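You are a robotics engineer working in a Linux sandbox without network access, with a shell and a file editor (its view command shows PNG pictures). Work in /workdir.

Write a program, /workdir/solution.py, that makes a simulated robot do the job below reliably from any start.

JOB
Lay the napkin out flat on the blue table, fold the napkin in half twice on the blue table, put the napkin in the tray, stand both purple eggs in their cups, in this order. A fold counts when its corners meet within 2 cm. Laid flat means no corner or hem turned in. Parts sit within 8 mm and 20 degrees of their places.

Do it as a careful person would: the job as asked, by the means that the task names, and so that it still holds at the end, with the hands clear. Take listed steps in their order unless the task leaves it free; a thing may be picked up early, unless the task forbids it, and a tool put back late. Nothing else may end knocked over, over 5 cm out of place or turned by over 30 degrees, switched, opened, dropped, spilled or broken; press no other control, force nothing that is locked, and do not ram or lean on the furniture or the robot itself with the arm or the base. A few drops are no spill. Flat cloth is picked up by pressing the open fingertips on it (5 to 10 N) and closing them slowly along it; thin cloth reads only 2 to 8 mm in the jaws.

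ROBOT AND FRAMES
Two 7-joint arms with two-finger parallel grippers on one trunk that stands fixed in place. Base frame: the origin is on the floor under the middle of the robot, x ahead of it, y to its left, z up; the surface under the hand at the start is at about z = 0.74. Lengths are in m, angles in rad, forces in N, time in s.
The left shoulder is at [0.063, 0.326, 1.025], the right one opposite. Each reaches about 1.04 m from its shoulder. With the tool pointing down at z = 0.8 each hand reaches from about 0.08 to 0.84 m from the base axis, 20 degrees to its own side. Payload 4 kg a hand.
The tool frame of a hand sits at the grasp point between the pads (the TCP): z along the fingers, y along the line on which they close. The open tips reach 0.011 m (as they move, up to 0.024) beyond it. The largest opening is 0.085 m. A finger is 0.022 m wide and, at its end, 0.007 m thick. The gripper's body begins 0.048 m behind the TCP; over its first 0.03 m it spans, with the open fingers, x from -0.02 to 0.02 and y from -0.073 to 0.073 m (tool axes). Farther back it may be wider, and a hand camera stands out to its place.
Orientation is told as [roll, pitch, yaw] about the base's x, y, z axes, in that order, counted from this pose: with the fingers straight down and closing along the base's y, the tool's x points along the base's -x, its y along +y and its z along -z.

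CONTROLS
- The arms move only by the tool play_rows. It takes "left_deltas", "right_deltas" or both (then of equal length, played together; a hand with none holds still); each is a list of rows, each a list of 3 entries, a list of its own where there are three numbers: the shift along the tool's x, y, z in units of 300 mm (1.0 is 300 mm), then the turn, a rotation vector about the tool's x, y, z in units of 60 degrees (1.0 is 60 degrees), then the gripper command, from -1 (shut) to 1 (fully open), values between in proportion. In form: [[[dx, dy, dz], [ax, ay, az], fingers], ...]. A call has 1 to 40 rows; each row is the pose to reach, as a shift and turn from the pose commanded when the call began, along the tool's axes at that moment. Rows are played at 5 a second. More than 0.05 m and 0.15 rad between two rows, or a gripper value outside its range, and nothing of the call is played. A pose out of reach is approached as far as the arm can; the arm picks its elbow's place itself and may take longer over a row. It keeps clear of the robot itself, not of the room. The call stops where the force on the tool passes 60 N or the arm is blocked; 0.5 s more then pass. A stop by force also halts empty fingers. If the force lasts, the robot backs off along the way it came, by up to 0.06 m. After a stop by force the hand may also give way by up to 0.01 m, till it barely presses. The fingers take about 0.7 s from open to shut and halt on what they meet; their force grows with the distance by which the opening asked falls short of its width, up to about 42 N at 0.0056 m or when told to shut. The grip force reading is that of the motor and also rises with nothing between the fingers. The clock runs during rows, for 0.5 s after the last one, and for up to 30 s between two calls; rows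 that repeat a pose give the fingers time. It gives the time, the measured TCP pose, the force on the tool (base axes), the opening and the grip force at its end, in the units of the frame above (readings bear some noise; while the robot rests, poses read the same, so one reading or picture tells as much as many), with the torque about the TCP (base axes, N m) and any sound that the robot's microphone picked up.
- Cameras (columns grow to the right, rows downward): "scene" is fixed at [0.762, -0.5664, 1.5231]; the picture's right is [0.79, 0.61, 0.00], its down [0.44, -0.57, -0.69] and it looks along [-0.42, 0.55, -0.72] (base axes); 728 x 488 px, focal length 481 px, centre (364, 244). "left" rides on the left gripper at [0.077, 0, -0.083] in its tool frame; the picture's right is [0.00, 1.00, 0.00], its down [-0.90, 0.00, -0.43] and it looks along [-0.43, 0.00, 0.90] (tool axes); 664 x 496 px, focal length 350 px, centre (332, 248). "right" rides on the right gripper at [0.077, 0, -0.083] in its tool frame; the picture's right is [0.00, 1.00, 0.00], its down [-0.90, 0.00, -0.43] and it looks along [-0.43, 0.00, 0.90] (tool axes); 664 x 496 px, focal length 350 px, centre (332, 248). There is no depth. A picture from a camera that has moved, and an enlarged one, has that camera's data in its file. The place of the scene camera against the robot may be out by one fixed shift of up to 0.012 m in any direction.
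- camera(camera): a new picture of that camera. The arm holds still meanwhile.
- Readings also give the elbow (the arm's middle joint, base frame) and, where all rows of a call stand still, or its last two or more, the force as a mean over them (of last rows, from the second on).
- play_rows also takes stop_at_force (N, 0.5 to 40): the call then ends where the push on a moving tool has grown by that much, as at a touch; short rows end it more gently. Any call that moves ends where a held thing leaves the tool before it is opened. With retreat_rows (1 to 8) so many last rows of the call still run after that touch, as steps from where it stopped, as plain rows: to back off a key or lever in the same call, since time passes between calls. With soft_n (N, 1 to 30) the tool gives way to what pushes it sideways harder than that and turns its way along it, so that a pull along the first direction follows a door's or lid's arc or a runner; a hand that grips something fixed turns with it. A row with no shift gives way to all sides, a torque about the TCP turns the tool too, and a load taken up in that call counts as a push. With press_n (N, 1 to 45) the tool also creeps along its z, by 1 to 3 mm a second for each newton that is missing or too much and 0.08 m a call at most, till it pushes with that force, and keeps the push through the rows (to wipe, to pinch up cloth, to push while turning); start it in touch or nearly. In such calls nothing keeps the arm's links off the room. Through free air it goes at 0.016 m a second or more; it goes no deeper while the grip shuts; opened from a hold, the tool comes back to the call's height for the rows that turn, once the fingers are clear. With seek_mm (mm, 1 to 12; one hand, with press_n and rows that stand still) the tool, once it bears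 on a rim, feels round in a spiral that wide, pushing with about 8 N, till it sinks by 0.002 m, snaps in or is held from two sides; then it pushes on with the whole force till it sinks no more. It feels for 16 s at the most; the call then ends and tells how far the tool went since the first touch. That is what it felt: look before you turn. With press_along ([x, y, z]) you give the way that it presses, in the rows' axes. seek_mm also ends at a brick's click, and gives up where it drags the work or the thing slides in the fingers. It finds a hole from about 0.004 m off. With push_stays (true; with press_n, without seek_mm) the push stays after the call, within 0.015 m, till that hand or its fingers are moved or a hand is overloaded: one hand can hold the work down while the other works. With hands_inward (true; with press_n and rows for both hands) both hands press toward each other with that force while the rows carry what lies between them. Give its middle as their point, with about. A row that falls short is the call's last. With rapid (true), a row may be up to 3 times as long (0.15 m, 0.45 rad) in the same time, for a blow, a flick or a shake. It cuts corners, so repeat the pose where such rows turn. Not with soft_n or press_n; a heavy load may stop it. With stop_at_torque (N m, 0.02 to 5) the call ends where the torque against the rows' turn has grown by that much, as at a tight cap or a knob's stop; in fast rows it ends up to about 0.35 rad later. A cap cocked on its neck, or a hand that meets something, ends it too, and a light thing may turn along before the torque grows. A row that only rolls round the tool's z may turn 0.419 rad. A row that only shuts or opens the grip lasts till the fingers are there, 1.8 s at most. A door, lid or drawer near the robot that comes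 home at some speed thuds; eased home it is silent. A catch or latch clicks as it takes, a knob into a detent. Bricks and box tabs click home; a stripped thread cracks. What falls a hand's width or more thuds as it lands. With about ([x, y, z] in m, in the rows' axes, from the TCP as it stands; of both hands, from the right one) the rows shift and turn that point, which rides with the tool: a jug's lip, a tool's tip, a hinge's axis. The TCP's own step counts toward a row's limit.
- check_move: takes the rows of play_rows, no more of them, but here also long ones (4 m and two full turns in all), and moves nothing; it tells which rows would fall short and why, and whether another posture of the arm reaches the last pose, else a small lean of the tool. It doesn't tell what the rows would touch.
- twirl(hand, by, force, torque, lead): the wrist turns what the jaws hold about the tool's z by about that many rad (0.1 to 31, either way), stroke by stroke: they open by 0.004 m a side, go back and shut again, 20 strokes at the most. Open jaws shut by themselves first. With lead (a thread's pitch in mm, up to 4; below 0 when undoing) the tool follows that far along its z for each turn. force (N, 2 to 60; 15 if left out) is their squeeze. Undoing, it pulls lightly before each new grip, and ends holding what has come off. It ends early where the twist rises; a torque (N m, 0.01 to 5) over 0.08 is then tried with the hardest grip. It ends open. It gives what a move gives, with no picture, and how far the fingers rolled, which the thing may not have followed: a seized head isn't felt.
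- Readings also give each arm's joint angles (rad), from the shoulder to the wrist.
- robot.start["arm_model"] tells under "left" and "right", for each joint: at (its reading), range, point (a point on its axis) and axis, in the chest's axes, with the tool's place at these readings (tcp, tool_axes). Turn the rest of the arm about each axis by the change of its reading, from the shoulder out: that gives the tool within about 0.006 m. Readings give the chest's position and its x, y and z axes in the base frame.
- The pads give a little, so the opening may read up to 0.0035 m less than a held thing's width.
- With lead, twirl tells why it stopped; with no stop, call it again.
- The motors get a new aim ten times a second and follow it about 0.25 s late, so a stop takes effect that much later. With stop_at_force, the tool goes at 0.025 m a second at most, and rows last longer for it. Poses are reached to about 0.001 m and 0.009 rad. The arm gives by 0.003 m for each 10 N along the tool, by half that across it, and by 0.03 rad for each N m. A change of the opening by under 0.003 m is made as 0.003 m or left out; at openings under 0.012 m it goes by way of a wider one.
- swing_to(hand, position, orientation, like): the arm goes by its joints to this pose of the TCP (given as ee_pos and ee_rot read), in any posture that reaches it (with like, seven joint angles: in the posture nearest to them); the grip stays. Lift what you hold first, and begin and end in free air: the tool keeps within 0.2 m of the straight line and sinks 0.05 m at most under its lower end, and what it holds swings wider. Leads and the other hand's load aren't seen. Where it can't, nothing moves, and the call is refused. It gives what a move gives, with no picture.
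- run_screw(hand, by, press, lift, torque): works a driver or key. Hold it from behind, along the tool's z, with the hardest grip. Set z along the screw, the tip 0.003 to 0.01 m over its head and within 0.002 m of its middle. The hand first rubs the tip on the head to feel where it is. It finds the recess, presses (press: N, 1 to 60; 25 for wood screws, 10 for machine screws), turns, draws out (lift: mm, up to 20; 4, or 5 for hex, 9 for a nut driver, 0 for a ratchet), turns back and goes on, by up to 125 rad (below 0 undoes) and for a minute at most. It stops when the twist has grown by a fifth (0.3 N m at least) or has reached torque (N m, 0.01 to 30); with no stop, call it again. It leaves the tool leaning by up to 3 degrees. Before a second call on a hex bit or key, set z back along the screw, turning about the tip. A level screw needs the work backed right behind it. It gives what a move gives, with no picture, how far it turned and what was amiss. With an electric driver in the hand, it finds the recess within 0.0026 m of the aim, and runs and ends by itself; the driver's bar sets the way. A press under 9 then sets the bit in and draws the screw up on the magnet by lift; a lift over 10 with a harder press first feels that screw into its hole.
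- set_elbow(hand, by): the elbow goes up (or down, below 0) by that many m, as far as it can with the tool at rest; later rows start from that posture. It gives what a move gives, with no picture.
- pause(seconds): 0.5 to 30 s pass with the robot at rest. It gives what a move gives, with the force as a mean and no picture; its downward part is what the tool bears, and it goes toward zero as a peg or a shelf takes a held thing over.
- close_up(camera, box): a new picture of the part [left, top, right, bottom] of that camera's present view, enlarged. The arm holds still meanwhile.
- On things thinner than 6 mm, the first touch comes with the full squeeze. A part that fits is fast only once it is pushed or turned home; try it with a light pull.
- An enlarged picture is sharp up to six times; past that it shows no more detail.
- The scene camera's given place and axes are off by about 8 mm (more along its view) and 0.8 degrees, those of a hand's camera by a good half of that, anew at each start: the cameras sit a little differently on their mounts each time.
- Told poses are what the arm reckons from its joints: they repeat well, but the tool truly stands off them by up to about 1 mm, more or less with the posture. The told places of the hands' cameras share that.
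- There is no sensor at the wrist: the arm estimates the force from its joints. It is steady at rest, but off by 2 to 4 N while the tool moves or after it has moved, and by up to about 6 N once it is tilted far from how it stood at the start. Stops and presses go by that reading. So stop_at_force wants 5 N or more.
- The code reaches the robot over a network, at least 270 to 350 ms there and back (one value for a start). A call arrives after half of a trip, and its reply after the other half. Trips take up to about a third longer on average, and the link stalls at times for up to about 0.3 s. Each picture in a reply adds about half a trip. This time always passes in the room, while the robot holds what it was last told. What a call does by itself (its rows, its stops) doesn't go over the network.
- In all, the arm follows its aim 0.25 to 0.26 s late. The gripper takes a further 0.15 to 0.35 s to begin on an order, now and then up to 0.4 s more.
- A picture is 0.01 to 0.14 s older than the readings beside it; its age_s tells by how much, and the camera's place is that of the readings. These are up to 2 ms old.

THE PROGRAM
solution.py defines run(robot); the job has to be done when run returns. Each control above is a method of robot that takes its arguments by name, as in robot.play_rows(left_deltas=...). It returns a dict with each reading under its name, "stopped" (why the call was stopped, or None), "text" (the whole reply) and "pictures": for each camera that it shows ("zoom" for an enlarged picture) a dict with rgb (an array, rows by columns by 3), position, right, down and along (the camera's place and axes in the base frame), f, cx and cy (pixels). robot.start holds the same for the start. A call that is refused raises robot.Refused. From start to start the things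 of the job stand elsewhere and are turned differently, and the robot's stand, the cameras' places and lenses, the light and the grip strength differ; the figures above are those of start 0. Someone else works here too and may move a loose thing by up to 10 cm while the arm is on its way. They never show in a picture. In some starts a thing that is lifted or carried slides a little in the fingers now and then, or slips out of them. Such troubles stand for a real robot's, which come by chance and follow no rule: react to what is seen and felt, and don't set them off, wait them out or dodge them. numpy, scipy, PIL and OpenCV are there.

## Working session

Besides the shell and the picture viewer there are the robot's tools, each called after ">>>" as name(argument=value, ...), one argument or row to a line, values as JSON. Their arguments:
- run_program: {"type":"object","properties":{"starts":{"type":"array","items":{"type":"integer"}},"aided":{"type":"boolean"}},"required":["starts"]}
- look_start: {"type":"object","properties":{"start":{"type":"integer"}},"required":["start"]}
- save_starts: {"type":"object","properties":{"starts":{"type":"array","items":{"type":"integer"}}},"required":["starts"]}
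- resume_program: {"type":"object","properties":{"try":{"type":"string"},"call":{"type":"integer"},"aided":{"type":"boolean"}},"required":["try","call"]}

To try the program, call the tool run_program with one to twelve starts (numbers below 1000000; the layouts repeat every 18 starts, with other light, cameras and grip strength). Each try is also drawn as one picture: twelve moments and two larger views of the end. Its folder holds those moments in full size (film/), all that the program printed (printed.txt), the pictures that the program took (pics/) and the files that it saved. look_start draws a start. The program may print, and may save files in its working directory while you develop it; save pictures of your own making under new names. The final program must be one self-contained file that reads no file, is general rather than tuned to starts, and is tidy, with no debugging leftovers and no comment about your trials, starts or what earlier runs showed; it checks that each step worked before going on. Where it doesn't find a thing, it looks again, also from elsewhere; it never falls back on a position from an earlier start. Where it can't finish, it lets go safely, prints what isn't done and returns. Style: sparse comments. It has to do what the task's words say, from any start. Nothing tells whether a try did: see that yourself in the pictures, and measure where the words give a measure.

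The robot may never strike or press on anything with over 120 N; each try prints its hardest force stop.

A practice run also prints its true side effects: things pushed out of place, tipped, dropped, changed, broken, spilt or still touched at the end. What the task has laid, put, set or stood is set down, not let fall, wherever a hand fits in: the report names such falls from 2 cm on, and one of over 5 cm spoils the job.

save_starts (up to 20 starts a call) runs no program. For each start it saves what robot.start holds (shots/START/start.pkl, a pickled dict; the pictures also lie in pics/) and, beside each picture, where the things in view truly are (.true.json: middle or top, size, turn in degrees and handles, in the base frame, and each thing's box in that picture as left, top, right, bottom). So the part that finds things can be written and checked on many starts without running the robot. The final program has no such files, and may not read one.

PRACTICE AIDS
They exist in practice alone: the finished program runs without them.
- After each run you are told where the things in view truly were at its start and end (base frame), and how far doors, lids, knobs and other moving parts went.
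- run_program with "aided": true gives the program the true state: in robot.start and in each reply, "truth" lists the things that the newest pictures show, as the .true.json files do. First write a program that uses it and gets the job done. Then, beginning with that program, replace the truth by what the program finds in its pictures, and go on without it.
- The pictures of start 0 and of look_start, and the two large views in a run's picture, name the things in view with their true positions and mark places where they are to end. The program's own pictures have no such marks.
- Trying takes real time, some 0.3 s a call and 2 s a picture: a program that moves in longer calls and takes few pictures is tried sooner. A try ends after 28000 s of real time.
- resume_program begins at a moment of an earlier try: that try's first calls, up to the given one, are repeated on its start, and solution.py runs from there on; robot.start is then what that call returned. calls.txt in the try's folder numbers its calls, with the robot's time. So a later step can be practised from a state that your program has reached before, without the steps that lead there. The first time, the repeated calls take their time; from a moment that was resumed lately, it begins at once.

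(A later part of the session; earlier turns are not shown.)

```bash
cd /workdir/dev; cat core.py vis.py
```

```text
import itertools
import math
from collections import namedtuple

import cv2
import numpy as np
from scipy import ndimage, optimize
from scipy.spatial.transform import Rotation as Rot

PI = math.pi
HANDS = ("left", "right")
TABLE = 0.74
TIP = 0.024
OPEN = 0.085
SHOULDER = {"left": np.array([0.06, 0.33, 1.025]), "right": np.array([0.06, -0.33, 1.025])}
WRIST = 0.335
NEAR, REACH = 0.33, 0.705
UPPER_ARM, FOREARM = 0.42, 0.314
YAWS = {"left": (0.3, 5.4), "right": (0.9, 6.0)}
POSTURE = {"left": [0.0, 0.45, -0.5, 1.45, 0.2, 1.35, -0.4], "right": [-0.1, 0.45, -0.5, 1.45, 0.2, 1.35, -0.4]}
FLIP = np.diag([-1.0, 1.0, -1.0])
UP, FAR = np.array([0.0, 0.0, 1.0]), np.array([1.0, 0.0])
EYE = np.array([0.077, 0.0, -0.083 - TIP])
GAZE = np.array([-0.18, 0.0, 0.984])
ZOOM, WHOLE = [125, 0, 539, 310], [0, 0, 664, 496]
FINGERS = [0.24, 0.27, 0.47, 0.95], [0.5, 0.09, 0.09, 0.4]
SIDE = 0.354
CHECK = SIDE / 24
TRAY = (0.33, 0.25)
TRAY_FLOOR, RIM = 0.745, 0.76
CUP_TOP, CUP_R, CUP_GAP = 0.775, 0.0225, 0.068
EGG_R, EGG_L, EGG_POINT = 0.0212, 0.0276, 0.0022
SEAT = 0.7905
WAYS = np.array([[math.cos(a), math.sin(a)] for a in np.arange(32) * PI / 16])


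DUMP, TAG = [], [""]  #D
def log(*a):  #D
    with open("log.txt", "a") as f:  #D
        print(*[np.round(x, 4).tolist() if isinstance(x, (np.ndarray, float)) else x for x in a], file=f)  #D


def unit(v):
    return np.asarray(v, float) / max(np.linalg.norm(v), 1e-9)


def dist(a, b):
    return float(np.linalg.norm(np.asarray(a) - b))


def v3(xy, z=0.0):
    return np.array([xy[0], xy[1], z], float)


def heading(a):
    return np.array([math.cos(a), math.sin(a)])


def angle(v):
    return math.atan2(v[1], v[0])


def perp(v):
    return np.array([-v[1], v[0]])


def cross(a, b):
    return a[..., 0] * b[..., 1] - a[..., 1] * b[..., 0]


def wrap(a, period=2 * PI):
    return (a + period / 2) % period - period / 2


class Pose(namedtuple("Pose", "tip yaw lean width")):
    """Place of the shut fingertips, unwrapped yaw, lean (toward the wrist, in rad) and opening."""

    @property
    def rot(self):
        return Rot.from_rotvec(v3(perp(self.lean))).as_matrix() @ Rot.from_rotvec(UP * self.yaw).as_matrix() @ FLIP

    @property
    def tcp(self):
        return self.tip - TIP * self.rot[:, 2]

    @property
    def wrist(self):
        return self.tip - WRIST * self.rot[:, 2]

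    def but(self, **kw):
        return self._replace(**kw)

    def moved(self, d):
        return self._replace(tip=self.tip + d)

    def back(self, d):
        return self.moved(-d * self.rot[:, 2])


def pose(tip, yaw, width, lean=(0, 0)):
    return Pose(np.array(tip, float), float(yaw), np.array(lean, float), float(width))


def pose_of(tip, rot, width):
    R = rot @ FLIP
    lean = unit(R[:2, 2]) * math.acos(min(R[2, 2], 1))
    return pose(tip, angle((Rot.from_rotvec(-v3(perp(lean))).as_matrix() @ R)[:, 0]), width, lean)


def fit_yaw(hand, tip, yaw, turn=0.0, period=PI):
    """Of the equal yaws, the one that leaves the wrist most room for the turn to come."""
    mid = angle(np.asarray(tip)[:2] - SHOULDER[hand][:2]) + sum(YAWS[hand]) / 2 - turn / 2
    return mid + wrap(yaw - mid, period)


def in_reach(hand, p, way=None):
    """The pose, leaned toward the shoulder (or along a given way) as far as the reach demands."""
    to = unit((SHOULDER[hand] - p.tip)[:2])
    way = to if way is None else way * np.sign(way @ to)
    for a in np.arange(0, 1.2, 0.01):
        q = p.but(lean=p.lean + a * way)
        if dist(q.wrist, SHOULDER[hand]) < REACH:
            return q
    return None


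def reachable(hand, p):
    return in_reach(hand, p) or p


def grounded(p):
    """The pose shifted so that the low edge of the leaning fingertips meets the aim."""
    tilt = np.linalg.norm(p.lean)
    return p.moved(v3(-0.008 * unit(p.lean) * min(1, tilt / 0.15), 0.011 * math.sin(tilt)))


def aimed(hand, target, far, yaw=None, lean=(0, 0)):
    """A pose that has the target in the clear part of the hand's picture, that far from the camera."""
    to, a = unit((SHOULDER[hand] - target)[:2]), 0
    for _ in range(50):
        p = pose(target, fit_yaw(hand, target, PI, 0, 2 * PI) if yaw is None else yaw, OPEN, lean + a * to)
        p = p.moved(-p.rot @ (EYE + far * GAZE))
        reach = dist(p.wrist, SHOULDER[hand])
        if NEAR < reach < REACH:
            break
        a += 0.02 * np.sign(reach - 0.5)
    return p


def between(a, b, step=0.045, rows=1):
    """Rows from the poses a to the poses b, each a dict by hand."""
    need = max(max((dist(a[h].tip, b[h].tip) + TIP * dist(a[h].lean, b[h].lean)) / step,
                   math.hypot(a[h].yaw - b[h].yaw, dist(a[h].lean, b[h].lean)) / 0.13) for h in b)
    n = max(rows, math.ceil(need))
    return [{h: Pose(*(u + (v - u) * k / n for u, v in zip(a[h], b[h]))) for h in b} for k in range(1, n + 1)]


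class Arms:
    def __init__(self, robot):
        self.robot, self.reply = robot, robot.start
        if "left_ee_pos" not in self.reply:  #D
            self.reply = robot.pause(seconds=0.5)  #D
        self.at, self.mount = {}, {h: np.zeros(6) for h in HANDS}
        for h in HANDS:
            w = self.width(h)
            j7 = self.reply[h + "_joint angles"][6]
            self.at[h] = pose([0, 0, 0], PI - j7 if h == "left" else PI + j7, 0 if w < 0.012 else min(w, OPEN))
            self.at[h] = self.measured(h)

    def width(self, hand):
        return self.reply[hand + "_gripper_width"]

    def force(self, hand):
        return np.array(self.reply.get(hand + "_mean force", self.reply[hand + "_wrist_force"]))

    def measured(self, hand):
        old, rot = self.at[hand], Rot.from_euler("xyz", self.reply[hand + "_ee_rot"]).as_matrix() @ FLIP
        p = pose_of(self.reply[hand + "_ee_pos"] + TIP * rot[:, 2], rot, old.width)
        return p.but(yaw=old.yaw + wrap(p.yaw - old.yaw))

    def deltas(self, rows):
        out = {}
        for h in rows[0]:
            R, p = self.at[h].rot, self.at[h].tcp
            out[h + "_deltas"] = [[(R.T @ (r[h].tcp - p) / 0.3).tolist(),
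                                   (Rot.from_matrix(R.T @ r[h].rot).as_rotvec() / (PI / 3)).tolist(),
                                   float(np.clip(2 * r[h].width / OPEN - 1, -1, 1))] for r in rows]
        return out

    def play(self, rows, **kw):
        """Plays the rows; tells whether the hands arrived."""
        while rows:
            n = next((i for i, r in enumerate(rows[:40]) if any(abs(r[h].yaw - self.at[h].yaw) > 2.2 for h in r)), 40)
            part, rows = rows[:n], rows[n:]
            self.reply = self.robot.play_rows(**self.deltas(part), **kw)
            for ln in self.reply["text"].split("\n"):  #D
                if not ln.startswith(("time", "left_", "right_", "chest", "left joints", "right joints", "stops so far")):  #D
                    log("   !", self.reply["time"], ln[:200])  #D
            short = bool(self.reply["stopped"]) or "out of reach" in self.reply["text"]
            for h, p in part[-1].items():
                self.at[h] = p
                real = self.measured(h)
                if short or "press_n" in kw or dist(real.tip, p.tip) > 0.008:
                    self.at[h] = real
            if self.reply["stopped"] or any(dist(self.at[h].tip, p.tip) > 0.015 for h, p in part[-1].items()) and short:
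                return False
            if rows:
                rows = between(self.at, rows[0]) + rows[1:]
        return True

    def route(self, *legs):
        """Rows through the legs, each a dict of poses by hand, or that with a step and a least number of rows."""
        rows, now = [], self.at
        for leg in legs:
            goal, *pace = leg if isinstance(leg, tuple) else (leg,)
            rows += between(now, goal, *pace)
            now = goal
        return rows

    def go(self, *legs, **kw):
        return self.play(self.route(*legs), **kw)

    def way_to(self, goals, height):
        """Legs up, across and down to the goals."""
        up = {h: reachable(h, self.at[h].but(tip=v3(self.at[h].tip, max(self.at[h].tip[2], height)))) for h in goals}
        over = {h: reachable(h, p.but(tip=v3(p.tip, max(p.tip[2], height)))) for h, p in goals.items()}
        return [leg for leg, end in ((up, self.at), (over, goals)) if any(dist(leg[h].tip, end[h].tip) > 1e-6 for h in goals)] + [goals]

    def travel(self, goals, *then, height=0.85):
        return self.go(*self.way_to(goals, height), *then)

    def can(self, *legs):
        rows = self.route(*legs)
        text = self.robot.check_move(**self.deltas(rows[::-math.ceil(len(rows) / 40)][::-1]))["text"]
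        log("  can", text[:200])  #D
        return "every row is in reach" in text

    def shot(self, hand, box=ZOOM):
        self.seen = self.robot.close_up(camera=hand, box=box)
        pic = dict(self.seen["pictures"]["zoom"], open=self.width(hand) > 0.08)
        DUMP.append(dict(hand=hand, time=self.reply["time"], mount=self.mount[hand], truth=self.seen.get("truth"), open=pic["open"], tag=TAG[0]))  #D
        return corrected(pic, self.mount[hand])

    def straighten(self, hand):
        """Brings an arm that has wandered into an odd posture back into the usual one."""
        joints = self.reply[hand + "_joint angles"]
        log("  joints", hand, joints, self.reply[hand + "_elbow"])  #D
        if joints[5] < 0 or not -0.5 < joints[1] < 1.1 or abs(joints[2]) > 1.8 or abs(joints[4]) > 1.5:
            p = self.at[hand]
            self.travel({hand: pose([0.45, p.tip[1], 1.02], fit_yaw(hand, [0.45, p.tip[1]], PI, 0, 2 * PI), OPEN)}, height=0.95)
            self.swing(hand, self.at[hand])

    def swing(self, hand, p):
        rpy = Rot.from_matrix(p.rot @ FLIP).as_euler("xyz")
        try:
            self.reply = self.robot.swing_to(hand=hand, position=p.tcp.tolist(), orientation=rpy.tolist(), like=POSTURE[hand])
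        except self.robot.Refused as e:
            log("refused", hand, str(e))  #D
            return self.go({hand: p})
        self.at[hand] = p.but(width=self.at[hand].width)
        self.at[hand] = self.measured(hand)
        log("swing", hand, self.reply["time"], self.reply[hand + "_joint angles"], self.reply["stopped"])  #D


def nap(reply):  #D
    return next((t for t in reply.get("truth", []) if t["name"] == "napkin"), None)  #D


def project(pic, pts):
    d = np.asarray(pts, float) - pic["position"]
    w = np.maximum(d @ pic["along"], 1e-6)
    return np.stack([d @ pic["right"] / w * pic["f"] + pic["cx"] - 0.5,
                     d @ pic["down"] / w * pic["f"] + pic["cy"] - 0.5], -1)


def onto(pic, uv, z):
    u, v = (np.asarray(uv, float) + 0.5 - [pic["cx"], pic["cy"]]).T / pic["f"]
    ray = np.multiply.outer(u, pic["right"]) + np.multiply.outer(v, pic["down"]) + pic["along"]
    return pic["position"][:2] + ray[..., :2] * (z - pic["position"][2]) / ray[..., 2:]


def corrected(pic, mount):
    told = np.stack([pic["right"], pic["down"], pic["along"]], 1)
    right, down, along = (told @ Rot.from_rotvec(mount[:3]).as_matrix()).T
    return dict(pic, position=pic["position"] + told @ mount[3:], right=right, down=down, along=along)


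class Plan:
    """A hand camera's picture laid onto a level plane; rows run along x, columns along y."""

    def __init__(self, pic, lo, hi, z, res=0.001):
        self.lo, self.res = np.array(lo, float), res
        self.grid = np.stack(np.meshgrid(np.arange(lo[0], hi[0], res), np.arange(lo[1], hi[1], res), indexing="ij"), -1)
        u, v = project(pic, np.insert(self.grid, 2, z, -1)).astype(np.float32).transpose(2, 0, 1)
        self.rgb = cv2.remap(pic["rgb"], u, v, cv2.INTER_LINEAR).astype(np.float32)
        rows, cols = pic["rgb"].shape[:2]
        fingers = np.interp(abs(u - pic["cx"]) / pic["f"], *FINGERS) if pic.get("open", True) else 0.05
        self.seen = (u > 0) & (v > 0) & (u < cols - 1) & (v < rows - 1) & ((v - pic["cy"]) / pic["f"] < fingers)
        r, _, b = cv2.GaussianBlur(self.rgb, (0, 0), 0.7).transpose(2, 0, 1)
        self.warm = (r - b) / (r + b + 8)

    def xy(self, rc):
        return self.lo + np.asarray(rc, float) * self.res

    def at(self, img, xy):
        return ndimage.map_coordinates(img, np.moveaxis((xy - self.lo) / self.res, -1, 0), np.float32, order=1)

    def disc(self, across):
        n = int(across / self.res) | 1
        return cv2.getStructuringElement(cv2.MORPH_ELLIPSE, (n, n))

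    def opened(self, mask, across):
        return cv2.morphologyEx(mask.astype(np.uint8), cv2.MORPH_OPEN, self.disc(across)) > 0

    def blobs(self, mask, least):
        n, labels, stats, _ = cv2.connectedComponentsWithStats(mask.astype(np.uint8))
        return [labels == i for i in sorted(range(1, n), key=lambda i: -stats[i, 4]) if stats[i, 4] * self.res ** 2 > least]


def find_tray(pic):
    """Middle of the tray and the direction of its long side."""
    plan = Plan(pic, (0.1, -0.6), (0.9, 0.3), RIM, 0.002)
    wood = plan.seen & (plan.warm > 0.15) & (plan.rgb[..., 0] > 0.95 * plan.rgb[..., 1])
    pieces = plan.blobs(plan.opened(wood, 0.03), 0.001)
    for n in range(1, len(pieces) + 1):
        box = cv2.boxPoints(cv2.minAreaRect(plan.grid[np.any(pieces[:n], 0)].astype(np.float32))).astype(float)
        short, long = sorted((box[1] - box[0], box[2] - box[1]), key=np.linalg.norm)
        if dist([np.linalg.norm(long), np.linalg.norm(short)], TRAY) < 0.02:
            return box.mean(0), unit(long) * np.sign(long[0])
    return None


def find_rims(pic, near, within):
    """Middles of what look like cups' rims, the plainest first."""
    plan = Plan(pic, near - within - 0.07, near + within + 0.07, CUP_TOP)
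    blue = np.log(cv2.GaussianBlur(plan.rgb[..., 2], (0, 0), 0.8) + 10)

    def ring(way, r):
        return np.roll(blue, tuple(np.rint(-way * r / plan.res).astype(int)), (0, 1))

    def exact(middle):
        radii = CUP_R + np.arange(-0.003, 0.003, 0.0001)
        ridge = sum(w * plan.at(blue, middle + WAYS[:, None] * (radii + d)[:, None]) for w, d in ((2, 0), (-1, 0.003), (-1, -0.003)))
        rim = middle + WAYS * radii[ridge.argmax(1), None]
        return optimize.least_squares(lambda c: np.linalg.norm(rim - c[:2], axis=1) - c[2], [*middle, CUP_R],
                                      loss="soft_l1", f_scale=0.0003).x[:2]

    score = sum(np.clip(ring(w, CUP_R) - np.maximum(ring(w, CUP_R - 0.004), ring(w, CUP_R + 0.004)), -0.05, 0.1) for w in WAYS) / 32
    score[cv2.erode(plan.seen.astype(np.uint8), plan.disc(0.056), borderValue=0) == 0] = 0
    peaks = np.argwhere((score == ndimage.maximum_filter(score, 15)) & (score > 0.015))
    return [exact(plan.xy(p)) for p in sorted(peaks, key=lambda p: -score[tuple(p)])[:6]]


def find_cups(pic, near, within, eggs=()):
    """Middles of the two cups, the left one first; a cup may be hidden under one of the eggs."""
    places = find_rims(pic, near, within) + [egg[:2] for egg in eggs]
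    pairs = (np.array([p, q]) for i, p in enumerate(places) for q in places[:i] if abs(dist(p, q) - CUP_GAP) < 0.006)
    return next((pair[np.argsort(-pair[:, 1])] for pair in pairs), None)


def calibrate(views):
    """Mount errors of the hand cameras from views (hand, picture, the cups in it); also the cups and the misfit."""
    pixels = [project(pic, np.insert(cups, 2, CUP_TOP, 1)) for _, pic, cups in views]

    def misfit(x):
        mount, cups = dict(zip(HANDS, x[:12].reshape(2, 6))), x[12:].reshape(2, 2)
        off = [onto(corrected(pic, mount[h]), uv, CUP_TOP) - cups for (h, pic, _), uv in zip(views, pixels)]
        return np.concatenate([np.ravel([(d.mean(0) / 0.001, (d[0] - d[1]) / 0.0004) for d in off]),
                               x[:12] / np.tile([0.015] * 3 + [0.008] * 3, 2)])

    fit = optimize.least_squares(misfit, np.r_[np.zeros(12), views[-1][2].ravel()], loss="soft_l1", x_scale=0.01)
    return dict(zip(HANDS, fit.x[:12].reshape(2, 6))), fit.x[12:].reshape(2, 2), abs(fit.fun[:-12]).max()


def fit_line(pts):
    middle = pts.mean(0)
    _, s, axes = np.linalg.svd(pts - middle, full_matrices=False)
    return middle, axes[0], s[1] / math.sqrt(len(pts))


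def begun_at(frame, way):
    """The anticlockwise corners, beginning at the side that faces that way."""
    return np.roll(frame, -min(range(4), key=lambda i: perp(unit(frame[i - 3] - frame[i])) @ way), 0)


def square_of(mm, a, b):
    return np.mgrid[-mm:mm + 1, -mm:mm + 1].reshape(2, -1).T @ np.array([a, b]) / 1000


KINDS = ((0, 0), (0, 1), (1, 0), (1, 1))
Corner = namedtuple("Corner", "p a b kind match")


class Cloth:
    """The napkin's outline in a plan, anticlockwise, a point to the millimetre."""

    def __init__(self, plan, mask, known):
        self.plan, self.mask = plan, mask
        self.area = mask.sum() * plan.res ** 2
        self.middle = plan.grid[mask].mean(0)
        line = max(cv2.findContours(mask.astype(np.uint8), cv2.RETR_EXTERNAL, cv2.CHAIN_APPROX_NONE)[0], key=len)
        line = ndimage.gaussian_filter1d(plan.xy(line[:, 0, ::-1]), 1.0, axis=0, mode="wrap")
        line = np.vstack([line, line[:1]])
        run = np.r_[0, np.cumsum(np.linalg.norm(np.diff(line, axis=0), axis=1))]
        line = np.stack([np.interp(np.arange(0, run[-1], 0.001), run, k) for k in line.T], -1)
        self.line = line if cross(line, np.roll(line, -1, 0)).sum() > 0 else line[::-1]
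        self.true = plan.at(cv2.erode(known.astype(np.uint8), plan.disc(0.008), borderValue=0), self.line) > 0.99
        self.whole = self.true.mean() > 0.995

    def index(self, p):
        return int(np.linalg.norm(self.line - p, axis=1).argmin())

    def gap(self, p):
        return dist(self.line[self.index(p)], p)

    def edge(self, p):
        """The place on the outline nearest to p, and the way inward from it."""
        part = self.line.take(self.index(p) + np.arange(-13, 14), axis=0, mode="wrap")
        return part.mean(0), perp(unit(part[-8:].mean(0) - part[:8].mean(0)))

    def weave(self, places, a, b, n, kinds=KINDS):
        """Where among the places n by n checks start best: how well, there, and which of the first two stripes are yellow."""
        g = (np.arange(3 * n) + 0.5) / 3
        v = self.plan.at(self.plan.warm, places[:, None, None] + CHECK * (g[:, None, None] * a + g[:, None] * b)).reshape(len(places), -1)
        v -= v.mean(1, keepdims=True)
        models = [np.array([0, 0.33, 1])[((g.astype(int) + i) % 2)[:, None] + (g.astype(int) + j) % 2].ravel() for i, j in kinds]
        match = v @ np.array([unit(m - m.mean()) for m in models]).T / (np.linalg.norm(v, axis=1, keepdims=True) + 1e-9)
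        i, k = np.unravel_index(match.argmax(), match.shape)
        return float(match[i, k]), places[i], kinds[k]

    def kind(self):
        """Whether the outermost stripes of the flat napkin are yellow, at its right and at its far hem."""
        f = self.facing(FAR)
        a, b = unit(f[1] - f[0]), unit(f[3] - f[0])
        return self.weave(f.mean(0) + square_of(5, a, b), a, b, 6)[2]

    def top_corner(self, centre, a, b, kind, least):
        """Follows the top layer's checks from the napkin's centre out to its corner of that kind; None if they break off."""
        p, kinds = centre + (2 * CHECK - 0.002) * (a + b), [kind, (1 - kind[0], 1 - kind[1])]
        self.chain = []  #D
        for k in range(8):
            match, p, _ = self.weave(p + CHECK * (a + b) + square_of(3 if k else 14, a, b), a, b, 2, [kinds[k % 2]])
            self.chain.append(match)  #D
            if match < least:
                return None
        return p + 2 * CHECK * (a + b)

    def points(self):
        """The outline's pointed places, the likeliest true corners first."""
        c, n = self.line, len(self.line)
        a, b = np.roll(c, -14, 0) - c, np.roll(c, 14, 0) - c
        turn = np.arctan2(cross(a, b), (a * b).sum(1)) % (2 * PI)
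        found = []
        for i in np.flatnonzero((turn == ndimage.minimum_filter1d(turn, 21, mode="wrap")) & (turn < 2.3)):
            sides = [(i + s * np.arange(3, 26)) % n for s in (1, -1)]
            (m, a, bend_a), (k, b, bend_b) = (fit_line(c[s]) for s in sides)
            a, b = a * np.sign(a @ (m - c[i])), b * np.sign(b @ (k - c[i]))
            if cross(a, b) > 0.5 and self.true[sides].all():
                p = m + a * cross(k - m, b) / cross(a, b)
                (small, _, kind), (large, _, same) = (max((self.weave(p[None], a * s, b * s, k) for s in (0.92, 1, 1.1)), key=lambda w: w[0]) for k in (2, 3))
                kind, same = sum(kind), sum(same)
                faults = 0.6 * max(abs(a @ b) - 0.2, 0) + 200 * max(bend_a, bend_b, 0.0006) - 0.12 + 60 * max(dist(p, c[i]) - 0.003, 0)
                found.append(Corner(p, a, b, kind, 0.7 * small + 0.3 * large * (kind == same) - faults))
        return sorted(found, key=lambda k: -k.match)

    def frame(self):
        """The four corners of the outline's straight sides, anticlockwise."""
        box = cv2.boxPoints(cv2.minAreaRect(self.line.astype(np.float32))).astype(float)
        box = box if cross(box[1] - box[0], box[2] - box[1]) > 0 else box[::-1]
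        sides = []
        for p, q in zip(box, np.roll(box, -1, 0)):
            along, depth = (self.line - p) @ unit(q - p), (self.line - p) @ perp(unit(q - p))
            part = self.line[(along > 0.03) & (along < dist(p, q) - 0.03) & (depth < 0.05)]
            part = part if len(part) > 20 else np.linspace(p, q)
            for _ in range(3):
                middle, way, _ = fit_line(part)
                part = part[(part - middle) @ perp(way) * np.sign(way @ (q - p)) < 0.005]
            sides.append((middle, way))
        return np.array([m + a * cross(k - m, b) / cross(a, b) for (m, a), (k, b) in zip(sides, sides[-1:] + sides)])

    def flat(self, share, side, blunt, dent):
        """Whether it shows that share of a square, with no shorter side, no blunter corner and no deeper dent."""
        if self.area < share * SIDE ** 2:
            return False
        frame = self.frame()
        sides = np.roll(frame, -1, 0) - frame
        within = np.min([(self.line - p) @ perp(unit(s)) for p, s in zip(frame, sides)], 0)
        log("  square", float(self.area / SIDE ** 2), float(np.linalg.norm(sides, axis=1).min()), [round(1000 * self.gap(p)) for p in frame], float(within.max()))  #D
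        return np.linalg.norm(sides, axis=1).min() > side and max(map(self.gap, frame)) < blunt and within.max() < dent

    def facing(self, way):
        return begun_at(self.frame(), way)

    def folds(self, crease):
        """How often it is folded in half, roughly, with the first crease facing that way; 0 if not so."""
        if not 0.2 < self.area / SIDE ** 2 < 0.56:
            return 0
        f = self.facing(crease)
        sides = np.linalg.norm(np.roll(f, -1, 0) - f, axis=1)
        count = 1 if sides[0] > 0.26 else 2
        return count * int(abs(sides * (count / 2, 1, count / 2, 1) - SIDE / 2).max() < 0.03 and perp(unit(f[0] - f[1])) @ crease > 0.9)

    def faults(self, crease, kind, slack=0.0):
        """For each open corner of the folded napkin that does not meet, by its side, how far its top layer is off; None if turned in."""
        f, (i, j) = self.facing(crease), kind
        sides, middle = np.linalg.norm(np.roll(f, -1, 0) - f, axis=1), (f[0] + f[1]) / 2
        across, found = unit(f[2] + f[3] - 2 * middle), {}
        if sides[0] > 0.26:
            quarters = {"left": (middle, f[1], f[2], (1 - i, j), sides[1]), "right": (middle, f[0], f[3], (i, j), sides[3])}
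        else:
            quarters = {"left": (f[0], f[1], f[2], (i, 1 - j), sides)}
        for h, (centre, end, corner, stripes, sizes) in quarters.items():
            top = self.top_corner(centre, unit(end - centre), across, stripes, 0.88 - 30 * slack)
            log("  corner", h, np.rint(sizes * 1000), round(1000 * self.gap(corner)), round(min(self.chain), 2), top is not None and np.rint(1000 * (top - corner)))  #D
            if top is None or dist(top, corner) > 0.0135 + slack or self.gap(corner) > 0.011 + slack or abs(sizes - 0.1795).max() > 0.0085 + 2 * slack:
                found[h] = None if top is None else top - corner
        return found


def find_cloth(plan, known, near=None):
    """The checked cloth among the warm-coloured patches of the known part of the plan."""
    known = known & plan.seen
    if known.mean() < 0.1:
        return None
    table = np.percentile(plan.warm[known], 10)
    checks = abs(plan.warm - cv2.blur(plan.warm, plan.disc(0.03).shape)) > 0.08
    yellow = (plan.rgb[..., 1] > 1.4 * plan.rgb[..., 2]) & (plan.rgb[..., 0] > plan.rgb[..., 1])
    blobs = plan.blobs(plan.opened(known & (plan.warm > table + 0.17), 0.003), 0.001)
    blobs = [b for b in blobs if checks[b].mean() > 0.2 and yellow[b].mean() > 0.08]
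    if near is not None:
        blobs.sort(key=lambda b: np.linalg.norm(plan.grid[b] - near, axis=1).min())
    return Cloth(plan, ndimage.binary_fill_holes(blobs[0]), known) if blobs else None


def find_cloth_in_tray(pic, tray, way, hand=(0, 0)):
    """The napkin on the tray's floor, where its white and yellow checks differ from the wood, but for the part round the hand."""
    plan = Plan(pic, tray - 0.22, tray + 0.22, TRAY_FLOOR + 0.005)
    u, v = (plan.grid - tray) @ way, (plan.grid - tray) @ perp(way)
    floor = plan.seen & (abs(u) < TRAY[0] / 2 - 0.012) & (abs(v) < TRAY[1] / 2 - 0.012)
    yellow = plan.opened(floor & (plan.warm > np.median(plan.warm[floor]) + 0.15), 0.005)
    white = plan.opened(floor & (plan.warm < np.median(plan.warm[floor]) - 0.12), 0.005)
    white &= (u < 0.095) | (abs(v) > 0.07)
    checked = cv2.morphologyEx((yellow | white).astype(np.uint8), cv2.MORPH_CLOSE, np.ones((31, 31))) > 0
    blobs = plan.blobs(checked & (np.linalg.norm(plan.grid - hand, axis=2) > 0.06), 0.01)
    if not blobs:
        return None
    hull = cv2.convexHull(cv2.findNonZero(blobs[0].astype(np.uint8)))
    return Cloth(plan, cv2.fillConvexPoly(np.zeros(floor.shape, np.uint8), hull, 1) > 0, floor)


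Egg = namedtuple("Egg", "middle axis")


def find_eggs(pic, z=CUP_TOP):
    """For each egg its rough middle, taken to be that high, and its outline as the normals of planes that touch it."""
    r, g, b = cv2.GaussianBlur(pic["rgb"].astype(np.float32), (0, 0), 1.0).transpose(2, 0, 1)
    purple = cv2.morphologyEx((np.minimum(r, b) > 1.1 * g + 2).astype(np.uint8), cv2.MORPH_OPEN, np.ones((5, 5)))
    for line in cv2.findContours(purple, cv2.RETR_EXTERNAL, cv2.CHAIN_APPROX_NONE)[0]:
        extent = ((line[:, 0] + 0.5 - [pic["cx"], pic["cy"]]) @ WAYS.T).max(0) + 0.3
        normals = np.c_[WAYS, -extent / pic["f"]] @ np.array([pic["right"], pic["down"], pic["along"]])
        normals /= np.linalg.norm(normals, axis=1, keepdims=True)
        ray = np.linalg.lstsq(normals, np.full(len(WAYS), -0.023), rcond=None)[0]
        scale = (z - pic["position"][2]) / ray[2]
        if 0.7 < scale < 1.35:
            yield pic["position"] + ray * scale, normals[normals[:, 2] > -0.25]


def fit_egg(views, near):
    """The egg, its axis toward the pointed end, that fits the views (camera's place, outline); None if none does."""
    if len(views) < 2:
        return None
    normals, offsets = np.vstack([n for _, n in views]), np.concatenate([n @ (eye - near) for eye, n in views])

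    def misfit(x):
        u = normals @ unit(x[3:])
        bulge = np.sqrt(EGG_R ** 2 * (1 - u * u) + (EGG_L * u) ** 2) - EGG_POINT * u * (1 - u * u)
        return np.r_[normals @ x[:3] + 1000 * (bulge - offsets), np.linalg.norm(x[3:]) - 1]

    fits = [optimize.least_squares(misfit, [0, 0, 0, *axis], loss="soft_l1", f_scale=0.3)
            for axis in (UP, *map(v3, WAYS[::8]), *(unit(v3(way, 1)) for way in WAYS[4::8]))]
    best = min(fits, key=lambda fit: (fit.x[5] < -0.4, fit.cost))
    axis = unit(best.x[3:])
    log("  fit", len(views), near + best.x[:3] / 1000, axis, float(np.median(abs(best.fun))))  #D
    return Egg(near + best.x[:3] / 1000, axis) if np.median(abs(best.fun)) < 1 else None
```

```bash
cd /workdir/dev; cat job2.py egg.py; cat dbg.py
```

```text
    # The tray

    def look_at_tray(self):
        """The napkin as it shows in the tray, if it does; finds the tray anew."""
        A = self.arms
        TAG[0] = "tray"  #D
        for aside in ((0, 0), (0.1, 0), (0, 0.1), (0, -0.1)):
            A.travel({"right": aimed("right", v3(self.tray + aside, RIM), 0.62, lean=(-0.25, 0)), "left": self.rest("left")})
            pic = A.shot("right")
            tray = find_tray(pic)
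            if tray:
                self.tray, self.tray_way = tray
                cloth = find_cloth_in_tray(pic, *tray)
                placed(A, cloth, self.tray)  #D
                return cloth
        raise GiveUp("the tray was not found")

    def steer(self, pull, lead):
        """Moves the held tip until the napkin's middle, that far behind it, lies on the tray's."""
        A = self.arms
        A.travel({"left": aimed("left", v3(self.tray, RIM), 0.55, lean=(-0.15, 0.45))}, height=1.0)
        aside = 0
        for _ in range(3):
            TAG[0] = "steer"  #D
            pic, now = A.shot("left"), A.at["right"]
            cloth = find_cloth_in_tray(pic, self.tray, self.tray_way, now.tip[:2])
            if not cloth:
                break
            off = self.tray - now.tip[:2] - lead * unit(cloth.middle - now.tip[:2])
            held_off(A, off)  #D
            if np.linalg.norm(off) < 0.003 or np.linalg.norm(off) > 0.04:
                break
            # The napkin swings as it follows, so its middle makes only a part of a sideways step.
            step = np.clip(aside + 2 * off @ perp(pull), -0.022, 0.022) - aside
            aside += step
            if not A.go(({"right": now.moved(v3(off @ pull * pull + step * perp(pull))).but(yaw=now.yaw + step / 0.16)}, 0.006, 3)):
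                break

    def draw_in(self, cloth):
        """Pinches the napkin's folded tip and draws it over the rim, toward the tray's far right corner."""
        A = self.arms
        f = cloth.facing(FAR)
        inward, pull = unit(f[2] - f[0]), unit(self.tray_way - perp(self.tray_way))
        point = f[0] + 0.012 * inward
        grips = [grip_at("right", point, heading(angle(inward) + skew), (-0.026, 0.026), heading(angle(-pull) + skew)) for skew in PI / 2 - np.arange(5) * 0.18]
        grip = min(grips, key=lambda g: max(awkward(g.pose) + 100 * abs(g.pose.rot[2, 1]), 0.4))
        lead = dist(grip.pose.tip[:2], f.mean(0))
        end = (lead - 0.008) * heading(-PI / 4 - 0.08)

        def at(xy, z, turn):
            place = self.tray + xy[0] * self.tray_way + xy[1] * perp(self.tray_way)
            return {"right": reachable("right", pose(v3(place, z), grip.pose.yaw + grip.turn + turn, 0))}

        if self.pinch({"right": grip}, [(0, 0, 0), (0.007, 0.007, 0)], press=4):
            if self.carry(({"right": A.at["right"].moved(0.02 * UP)}, 0.012), (at((-0.03, 0.2), 0.765, -0.8), 0.012, 6),
                          (at((-0.04, 0.16), 0.79, -0.8), 0.015), (at((-0.045, 0.05), 0.79, -0.8), 0.015), (at((-0.04, -0.028), 0.775, -0.4), 0.015),
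                          (at(end + (-0.028, 0.008), 0.76, 0.1), 0.015), (at(end, 0.751, 0), 0.01)):
                self.steer(pull, lead)
        self.let_go(["right"], 0.04)

    def into_tray(self):
        """Folds the napkin and brings it into the tray; takes it out again if it does not lie well there."""
        cloth = self.fold_napkin()
        while self.arms.reply["time"] < PATIENCE + 200:
            self.look_at_tray()
            self.draw_in(cloth)
            inside = self.look_at_tray()
            if inside and dist(inside.middle, self.tray) < 0.008 and not inside.faults(self.tray_way, self.kind, 0.009):
                return
            if VAR.get("accept") and inside:  #D
                return log("REJECT")  #D
            cloth = inside or self.folded()
            if inside or not self.neat(cloth, 2):
                self.shake_out(cloth)
                cloth = self.fold_napkin()
        raise GiveUp("the napkin would not go into the tray")

    # Eggs

    def egg_scene(self):
        """Rough places of both eggs, and points on the stand and on the tray's rim."""
        A = self.arms
        A.straighten("right")
        eggs = []
        for aside in ((0.08, -0.13), (0.2, -0.13), (-0.05, -0.13), (0.08, 0.2)):
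            aim = self.tray + aside
            A.travel({"right": aimed("right", v3(aim, TABLE), 0.68, lean=(-0.3, 0)), "left": self.rest("left")}, height=0.88)
            pic = A.shot("right")
            if aside == (0.08, -0.13):
                self.tray, self.tray_way = find_tray(pic) or (self.tray, self.tray_way)
                plan = Plan(pic, aim - 0.35, aim + 0.35, TABLE + 0.008, 0.003)
            eggs += [p for p, _ in find_eggs(pic) if all(dist(p, q) > 0.03 for q in eggs)]
            if len(eggs) >= 2:
                break
        r, g, b = plan.rgb.transpose(2, 0, 1)
        stand = plan.opened(g > 1.35 * np.maximum(r, b), 0.012)
        rim = self.over_tray(plan.grid, 0.002) & ~self.over_tray(plan.grid, -0.008)
        return eggs, [np.insert(plan.grid[stand], 2, TABLE + 0.015, 1), np.insert(plan.grid[rim], 2, RIM, 1)]

    def egg_view(self, near):
        pic = self.arms.shot("right")
        return [(pic["position"], outline) for p, outline in find_eggs(pic, near[2]) if dist(p, near) < 0.025][:1]

    def egg_views(self, near):
        """The egg's outlines from two sides and from above."""
        across = perp(unit((near - SHOULDER["right"])[:2]))
        views = []
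        for lean in (0.5, -0.5, 0):
            self.arms.travel({"right": aimed("right", near, 0.26, lean=lean * across - (0.1, 0))}, height=0.86)
            views += self.egg_view(near)
        return views

    def look_at_cups(self):
        A = self.arms
        for far, within in ((0.3, 0.04), (0.55, 0.15), (0.3, 0.04)):
            near = self.cups.mean(0)
            A.travel({"right": aimed("right", v3(near, CUP_TOP), far, lean=(-0.18, 0))}, height=0.88)
            pic = A.shot("right")
            eggs = [next((cup for cup in self.cups if dist(cup, p[:2]) < 0.009), p) for p, _ in find_eggs(pic)]
            cups = find_cups(pic, near, within, eggs)
            log("cups", cups)  #D
            if cups is not None:
                self.cups = cups
                if dist(cups.mean(0), near) < 0.02 and within < 0.1:
                    return
        raise GiveUp("the cups were not found")

    def move_egg(self, egg, views, cup, tops, others):
        """Takes the egg to the cup in the best way that the arm can do; tells whether there was one."""
        A = self.arms
        rims = [np.insert(c + 0.0235 * WAYS, 2, CUP_TOP, 1) for c in self.cups]
        domes = [np.insert(p[:2] + r * WAYS, 2, SEAT + z, 1) for p in others for r, z in ((0.021, 0.008), (0.016, 0.02), (0.011, 0.026), (0.005, 0.028))]
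        relief = Relief(np.vstack(tops + rims + domes))
        options = [(worth - sum(dist(grip.wrist, p.wrist) < 0.02 and abs(grip.yaw - p.yaw) < 0.3 for p in self.tried) - 2 * (z > 0.85), grip, end, z)
                   for worth, grip, end in ways_to_cup(egg, cup, relief) for z in (0.804, 0.855)]
        options.sort(key=lambda option: -option[0])
        for worth, grip, end, z in options[:40] + options[40::25]:
            across = [{"right": p.but(tip=v3(p.tip, z), width=EGG_SHUT)} for p in (grip, end)]
            path = [row["right"] for row in between(*across, 0.015)]
            if (all(ease(p, relief) > 0 for p in [grip.back(0.04), grip.back(0.08), *path, end.back(0.04), end.back(0.08)])
                    and (z > 0.85 or all(dist(p.tip[:2], q[:2]) > 0.052 for p in path for q in others))):
                approach = A.way_to({"right": grip.back(0.08)}, 0.88)
                log("  try", round(worth, 2), grip.tip, grip.yaw, grip.lean, end.tip, end.yaw, end.lean, z)  #D
                if A.can(*approach, {"right": grip}, *across, {"right": end}):
                    break
        else:
            return False
        self.tried.append(grip)
        A.go(*approach)
        last = self.egg_view(egg.middle)
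        seen = last and fit_egg(views + last, egg.middle)
        if not seen or dist(seen.middle, egg.middle) > 0.003 or seen.axis @ egg.axis < 0.95:
            return True
        if A.go(({"right": grip}, 0.02), stop_at_force=12):
            A.play([{"right": grip.but(width=w)} for w in (0.052, 0.045, EGG_SHUT, EGG_SHUT)])
            log("  grip", A.reply["time"], A.width("right"), A.reply["right_grasp_force"], A.reply["right_joint angles"])  #D
            if A.width("right") > EGG_SHUT + 0.002 and A.go((across[0], 0.012), (across[1], 0.02), (across[1], 1, 2)):
                A.go(({"right": end}, 0.01), stop_at_force=12)
                log("  set", A.reply["time"], A.width("right"), A.force("right"), A.reply["right_joint angles"])  #D
            elif A.width("right") > EGG_SHUT + 0.002:
                A.go((across[0], 0.02), ({"right": grip.but(width=EGG_SHUT)}, 0.012))
            A.play([{"right": A.at["right"].but(width=w)} for w in [0.046] * 8 + [0.052] * 4 + [EGG_OPEN] * 3])
        A.go(({"right": A.at["right"].back(0.08)}, 0.02))
        return True

    def stand_eggs(self):
        self.tried = []
        for _ in range(12):
            places, tops = self.egg_scene()
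            self.look_at_cups()
            cup_of = [next((k for k in (0, 1) if dist(p[:2], self.cups[k]) < 0.02), None) for p in places]
            log("EGGS", self.arms.reply["time"], np.array(places), cup_of, egg_truth(self.arms))  #D
            standing = 0
            for i in sorted(range(len(places)), key=lambda i: (cup_of[i] is None, dist(places[i][:2], self.tray))):
                views = self.egg_views(places[i])
                egg = fit_egg(views, places[i])
                if egg and cup_of[i] is not None and egg.axis[2] > 0.975 and egg.middle[2] < SEAT + 0.004:
                    standing += 1
                elif egg:
                    cup = self.cups[cup_of[i] if cup_of[i] is not None else int(0 in cup_of)]
                    if self.move_egg(egg, views, cup, tops, [p for p in places if p is not places[i]]):
                        break
            if standing == 2:
                return
        raise GiveUp("the eggs would not both stand in their cups")


EGG_OPEN, EGG_SHUT = 0.062, 0.038
# The hand as boxes: spans along the tool's x and y, and back from the fingertips.
HAND_BOXES = (((-0.011, 0.011), (0.031, 0.039), (0.003, 0.04)), ((-0.014, 0.014), (0.031, 0.06), (0.04, 0.07)),
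              ((-0.02, 0.02), (0.0, 0.07), (0.072, 0.11)), ((-0.054, 0.1), (0.0, 0.02), (0.1, 0.14)),
              ((-0.046, 0.1), (0.0, 0.046), (0.14, 0.18)), ((-0.046, 0.046), (0.0, 0.046), (0.18, 0.38)))
HAND_POINTS = np.array([(x, s * y, -z) for box in HAND_BOXES for s in (1, -1)
                        for x, y, z in itertools.product(*(np.linspace(a, b, 2 + int((b - a) / 0.014)) for a, b in box))])


class Relief:
    """The heights of what stands on the table, from points on its tops, with sloping flanks for a margin."""

    def __init__(self, tops, res=0.002):
        self.res, self.lo, self.size = res, tops.min(0)[:2] - 0.03, ((np.ptp(tops, axis=0)[:2] + 0.06) / res).astype(int)
        heights = np.full(self.size, TABLE)
        np.maximum.at(heights, self.cells(tops), tops[:, 2])
        self.heights = ndimage.grey_dilation(heights, structure=-5 * res * np.maximum(np.hypot(*np.mgrid[-8:9, -8:9]) - 1.5, 0))

    def cells(self, points):
        return tuple(np.clip(np.rint((points[:, :2] - self.lo) / self.res).astype(int), 0, self.size - 1).T)

    def gap(self, points):
        return (points[:, 2] - self.heights[self.cells(points)]).min()


def ease(p, relief):
    """How well the right hand can take this pose, by its reach, its wrist's bend and twist and its room; below zero it cannot."""
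    arm, rot = p.wrist - SHOULDER["right"], p.rot
    reach = np.linalg.norm(arm)
    if not 0.29 < reach < REACH:
        return -9
    dip = math.acos((reach ** 2 + FOREARM ** 2 - UPPER_ARM ** 2) / (2 * reach * FOREARM))
    x, y, z = Rot.from_rotvec(dip * v3(perp(unit(arm[:2])))).apply(arm / reach) @ rot
    bend, twist, gap = math.acos(z), math.atan2(y, x), relief.gap(p.tip + HAND_POINTS @ rot.T)
    if not (0.45 < bend < 1.9 and abs(twist) < 2.45 and gap > 0.001):
        return -9
    return (3 + 50 * min(gap, 0.012) - 2 * abs(reach - 0.55) - 0.5 * (bend - 1.25) ** 2 - 0.1 * twist ** 2
            - 0.6 * p.lean @ p.lean - abs(rot[2, 1]))


def egg_grips(egg, pitch, width, level=0.25):
    """Poses that close across the egg's axis, with the fingers at that angle to it."""
    side = unit(np.cross(UP, egg.axis) + (0, 1e-6, 0))
    frame = np.stack([np.cross(side, egg.axis), side, egg.axis], 1)
    for rot in frame @ Rot.from_euler("ZY", [(angle(w), pitch) for w in WAYS]).as_matrix() @ FLIP:
        if rot[2, 2] < -0.66 and abs(rot[2, 1]) < level:
            p = pose_of(egg.middle + 0.008 * rot[:, 2], rot, width)
            yield p.but(yaw=fit_yaw("right", p.tip, p.yaw, 0, 2 * PI))


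def ways_to_cup(egg, cup, relief):
    """Pairs of a grip and a pose at the cup, each with its worth; a lying egg may be left aslant there, to be taken anew."""
    goals = [(0, Egg(v3(cup, SEAT), UP))]
    if egg.axis[2] < 0.5:
        goals += [(2 * tilt, Egg(v3(cup + 0.003 * way, SEAT - 0.001), v3(way * math.sin(tilt), math.cos(tilt))))
                  for tilt in (0.8, 1.05) for way in WAYS[::2]]
    for pitch in np.arange(-7, 8) * PI / 12:
        grips = [(ease(p, relief), p) for p in egg_grips(egg, pitch, EGG_OPEN)]
        ends = [(ease(p, relief) - cost, p) for cost, goal in goals for p in egg_grips(goal, pitch, EGG_SHUT, 0.01)] if grips else []
        for (a, grip), (b, end) in itertools.product(grips, ends):
            if min(a, b) > -5:
                yield a + b - 0.1 * abs(end.yaw - grip.yaw), grip, end


VAR, SID = {}, [0]
RES = "0"


def report(tag, A, cloth, k=None):
    T = nap(A.seen)
    c = np.array(T["own_corners"]) if T else np.zeros((4, 3))
    out = []
    for q in (cloth.points() if cloth else []):
        j = int(np.argmin(np.linalg.norm(c[:, :2] - q.p, axis=1)))
        if (q.match > 0.55 or dist(c[j, :2], q.p) < 0.008) and (k is None or dist(k.p, q.p) < 0.03):
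            d = np.round((q.p - c[j, :2]) * 1000).astype(int)
            out.append(f"c{j}k{q.kind}:{q.match:.2f}({d[0]},{d[1]})")
    if tag == "close":
        return log("  close", *out)
    log(tag, A.reply["time"], T and T["lies_open"], "top", T and T["top_z"], [round(dist(c[i], c[i - 1]) * 1000) for i in range(4)], "z", np.round((c[:, 2] - TABLE) * 1000).astype(int),
        cloth and f"area {cloth.area / SIDE ** 2:.3f} {'' if cloth.whole else 'CUT'}", *out)


def run(robot):
    import traceback, pickle
    try:
        main(robot)
    except Exception:
        log("CRASH", traceback.format_exc())
    pickle.dump(DUMP, open("dump.pkl", "wb"))


def gaps(tag, A):
    T = nap(A.seen)
    if T:
        c = np.array(T["own_corners"])
        d = sorted(round(dist(p, q) * 1000) for p, q in itertools.combinations(c, 2))
        log(tag, A.reply["time"], "open", T["lies_open"], "gap", d[:2] if T["lies_open"] > 0.38 else d[-1])


REF = []


def corners(tag, A, shoot=False, cam="left"):
    if shoot:
        TAG[0] = tag
        A.shot(cam)
    T = nap(A.seen)
    if T:
        c = np.array(T["own_corners"])
        q = np.stack([(c[:, :2] - REF[0]) @ REF[1], (c[:, :2] - REF[0]) @ REF[2], c[:, 2] - TABLE], 1)
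        log("  @" + tag, str(np.round(q * 1000).astype(int).tolist()).replace(" ", ""), round(1000 * max(dist(p, q) for p in c for q in c)),
            round(1000 * max(dist(p[:2], q[:2]) for p in c for q in c)), [A.width(h) for h in HANDS if A.width(h) < 0.02])


def egg_truth(A):
    return [(t["centre"], t["yaw"], t["tilt"]) for t in A.seen.get("truth", []) if t["name"] == "purple egg"]


def hung(tag, A, along, origin=None, cam="left"):
    TAG[0] = tag
    A.shot(cam)
    T = nap(A.seen)
    if T:
        c = np.array(T["own_corners"])
        o = np.mean([A.at[h].tip[:2] for h in HANDS], 0) if origin is None else origin
        q = np.stack([(c[:, :2] - o) @ along, (c[:, :2] - o) @ perp(along), c[:, 2] - TABLE], 1)
        log("  @" + tag, str(np.round(q * 1000).astype(int).tolist()).replace(" ", ""), [A.width(h) for h in HANDS if A.width(h) < 0.02])


def placed(A, cloth, tray):
    T, tr = nap(A.seen), next((t for t in A.seen.get("truth", []) if "tray" in t["name"]), None)
    if cloth and T and tr:
        c = np.array((tr.get("centre") or tr.get("top") or tr["top_centre"])[:2])
        C = np.array(T["own_corners"])
        log("TRAY", A.reply["time"], "gap", round(1000 * max(dist(p, q) for p in C for q in C)), "open", T["lies_open"], "true off", np.rint((np.array(T["centre"][:2]) - c) * 1000), "seen", np.rint((cloth.middle - tray) * 1000))


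def resumed(robot):
    J = Job(robot); A = J.arms
    t = min(CAL, key=lambda t: abs(t - robot.start["time"]))
    log("resumed", robot.start["time"], t)
    l, r, J.cups, J.tray, J.tray_way = map(np.array, CAL[t])
    A.mount, J.edge = {"left": l, "right": r}, J.tray[0] - 0.195
    J.site = np.array([max(J.edge + 0.04, 0.31) + SIDE / 2, J.tray[1] + 0.38])
    return J, A


def stag(tag, A, inward, cam="right"):
    """corners relative to the lowest-index bottom layer, in layer order by the first look"""
    TAG[0] = tag
    A.shot(cam)
    T = nap(A.seen)
    if T:
        c = np.array(T["own_corners"])
        o = c[np.argmin(c[:, 2])] if not VAR.get("o") else c[VAR["o"][0]]
        VAR.setdefault("o", [int(np.argmin(c[:, 2]))])
        q = np.stack([(c - o)[:, :2] @ inward, (c - o)[:, :2] @ perp(inward), c[:, 2] - o[2]], 1)
        log("  @" + tag, str(np.round(q * 1000).astype(int).tolist()).replace(" ", ""), round(1000 * max(dist(p, q) for p in c for q in c)), [A.width(h) for h in HANDS if A.width(h) < 0.02])




P = {}


def held_off(A, off):
    T, tr = nap(A.seen), next((t for t in A.seen.get("truth", []) if "tray" in t["name"]), None)
    if T and tr:
        c = np.array((tr.get("centre") or tr.get("top") or tr["top_centre"])[:2])
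        C = np.array(T["own_corners"])
        log("  @held", "gap", round(1000 * max(dist(p, q) for p in C for q in C)), "true", np.rint((np.array(T["centre"][:2]) - c) * 1000), "seen", np.rint(-off * 1000), "yaw", T.get("yaw"))
    else:
        log("  @held seen", np.rint(-off * 1000))


MARK = {}


def mark(A, origin, along, pairs):
    T = nap(A.seen)
    MARK.clear()
    if T:
        c = np.array(T["own_corners"])
        a = (c[:, :2] - origin) @ along
        moving, fixed = [i for i in range(4) if a[i] < -0.17], [i for i in range(4) if a[i] >= -0.17]
        if pairs:
            moving.sort(key=lambda i: -c[i, 1]); fixed.sort(key=lambda i: -c[i, 1])
        else:
            moving.sort(key=lambda i: -c[i, 2]); fixed.sort(key=lambda i: c[i, 2]); fixed = fixed[:1] * 2 + fixed[1:]
        MARK.update(c=c, along=along, moving=moving, fixed=fixed)


def pair(tag, A, shoot=False, cam="left"):
    if shoot:
        TAG[0] = tag
        A.shot(cam)
    T = nap(A.seen)
    if T and MARK:
        c, al = np.array(T["own_corners"]), MARK["along"]
        M = np.array([v3(al), v3(perp(al)), UP])
        f = lambda v: str(np.rint(M @ v * 1000).astype(int).tolist()).replace(" ", "")
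        log("  @" + tag, *[f(c[i] - c[j]) for i, j in zip(MARK["moving"], MARK["fixed"])], "B", *[f(c[j] - MARK["c"][j]) for j in MARK["fixed"][-2:]], [A.width(h) for h in HANDS if A.width(h) < 0.02])
```

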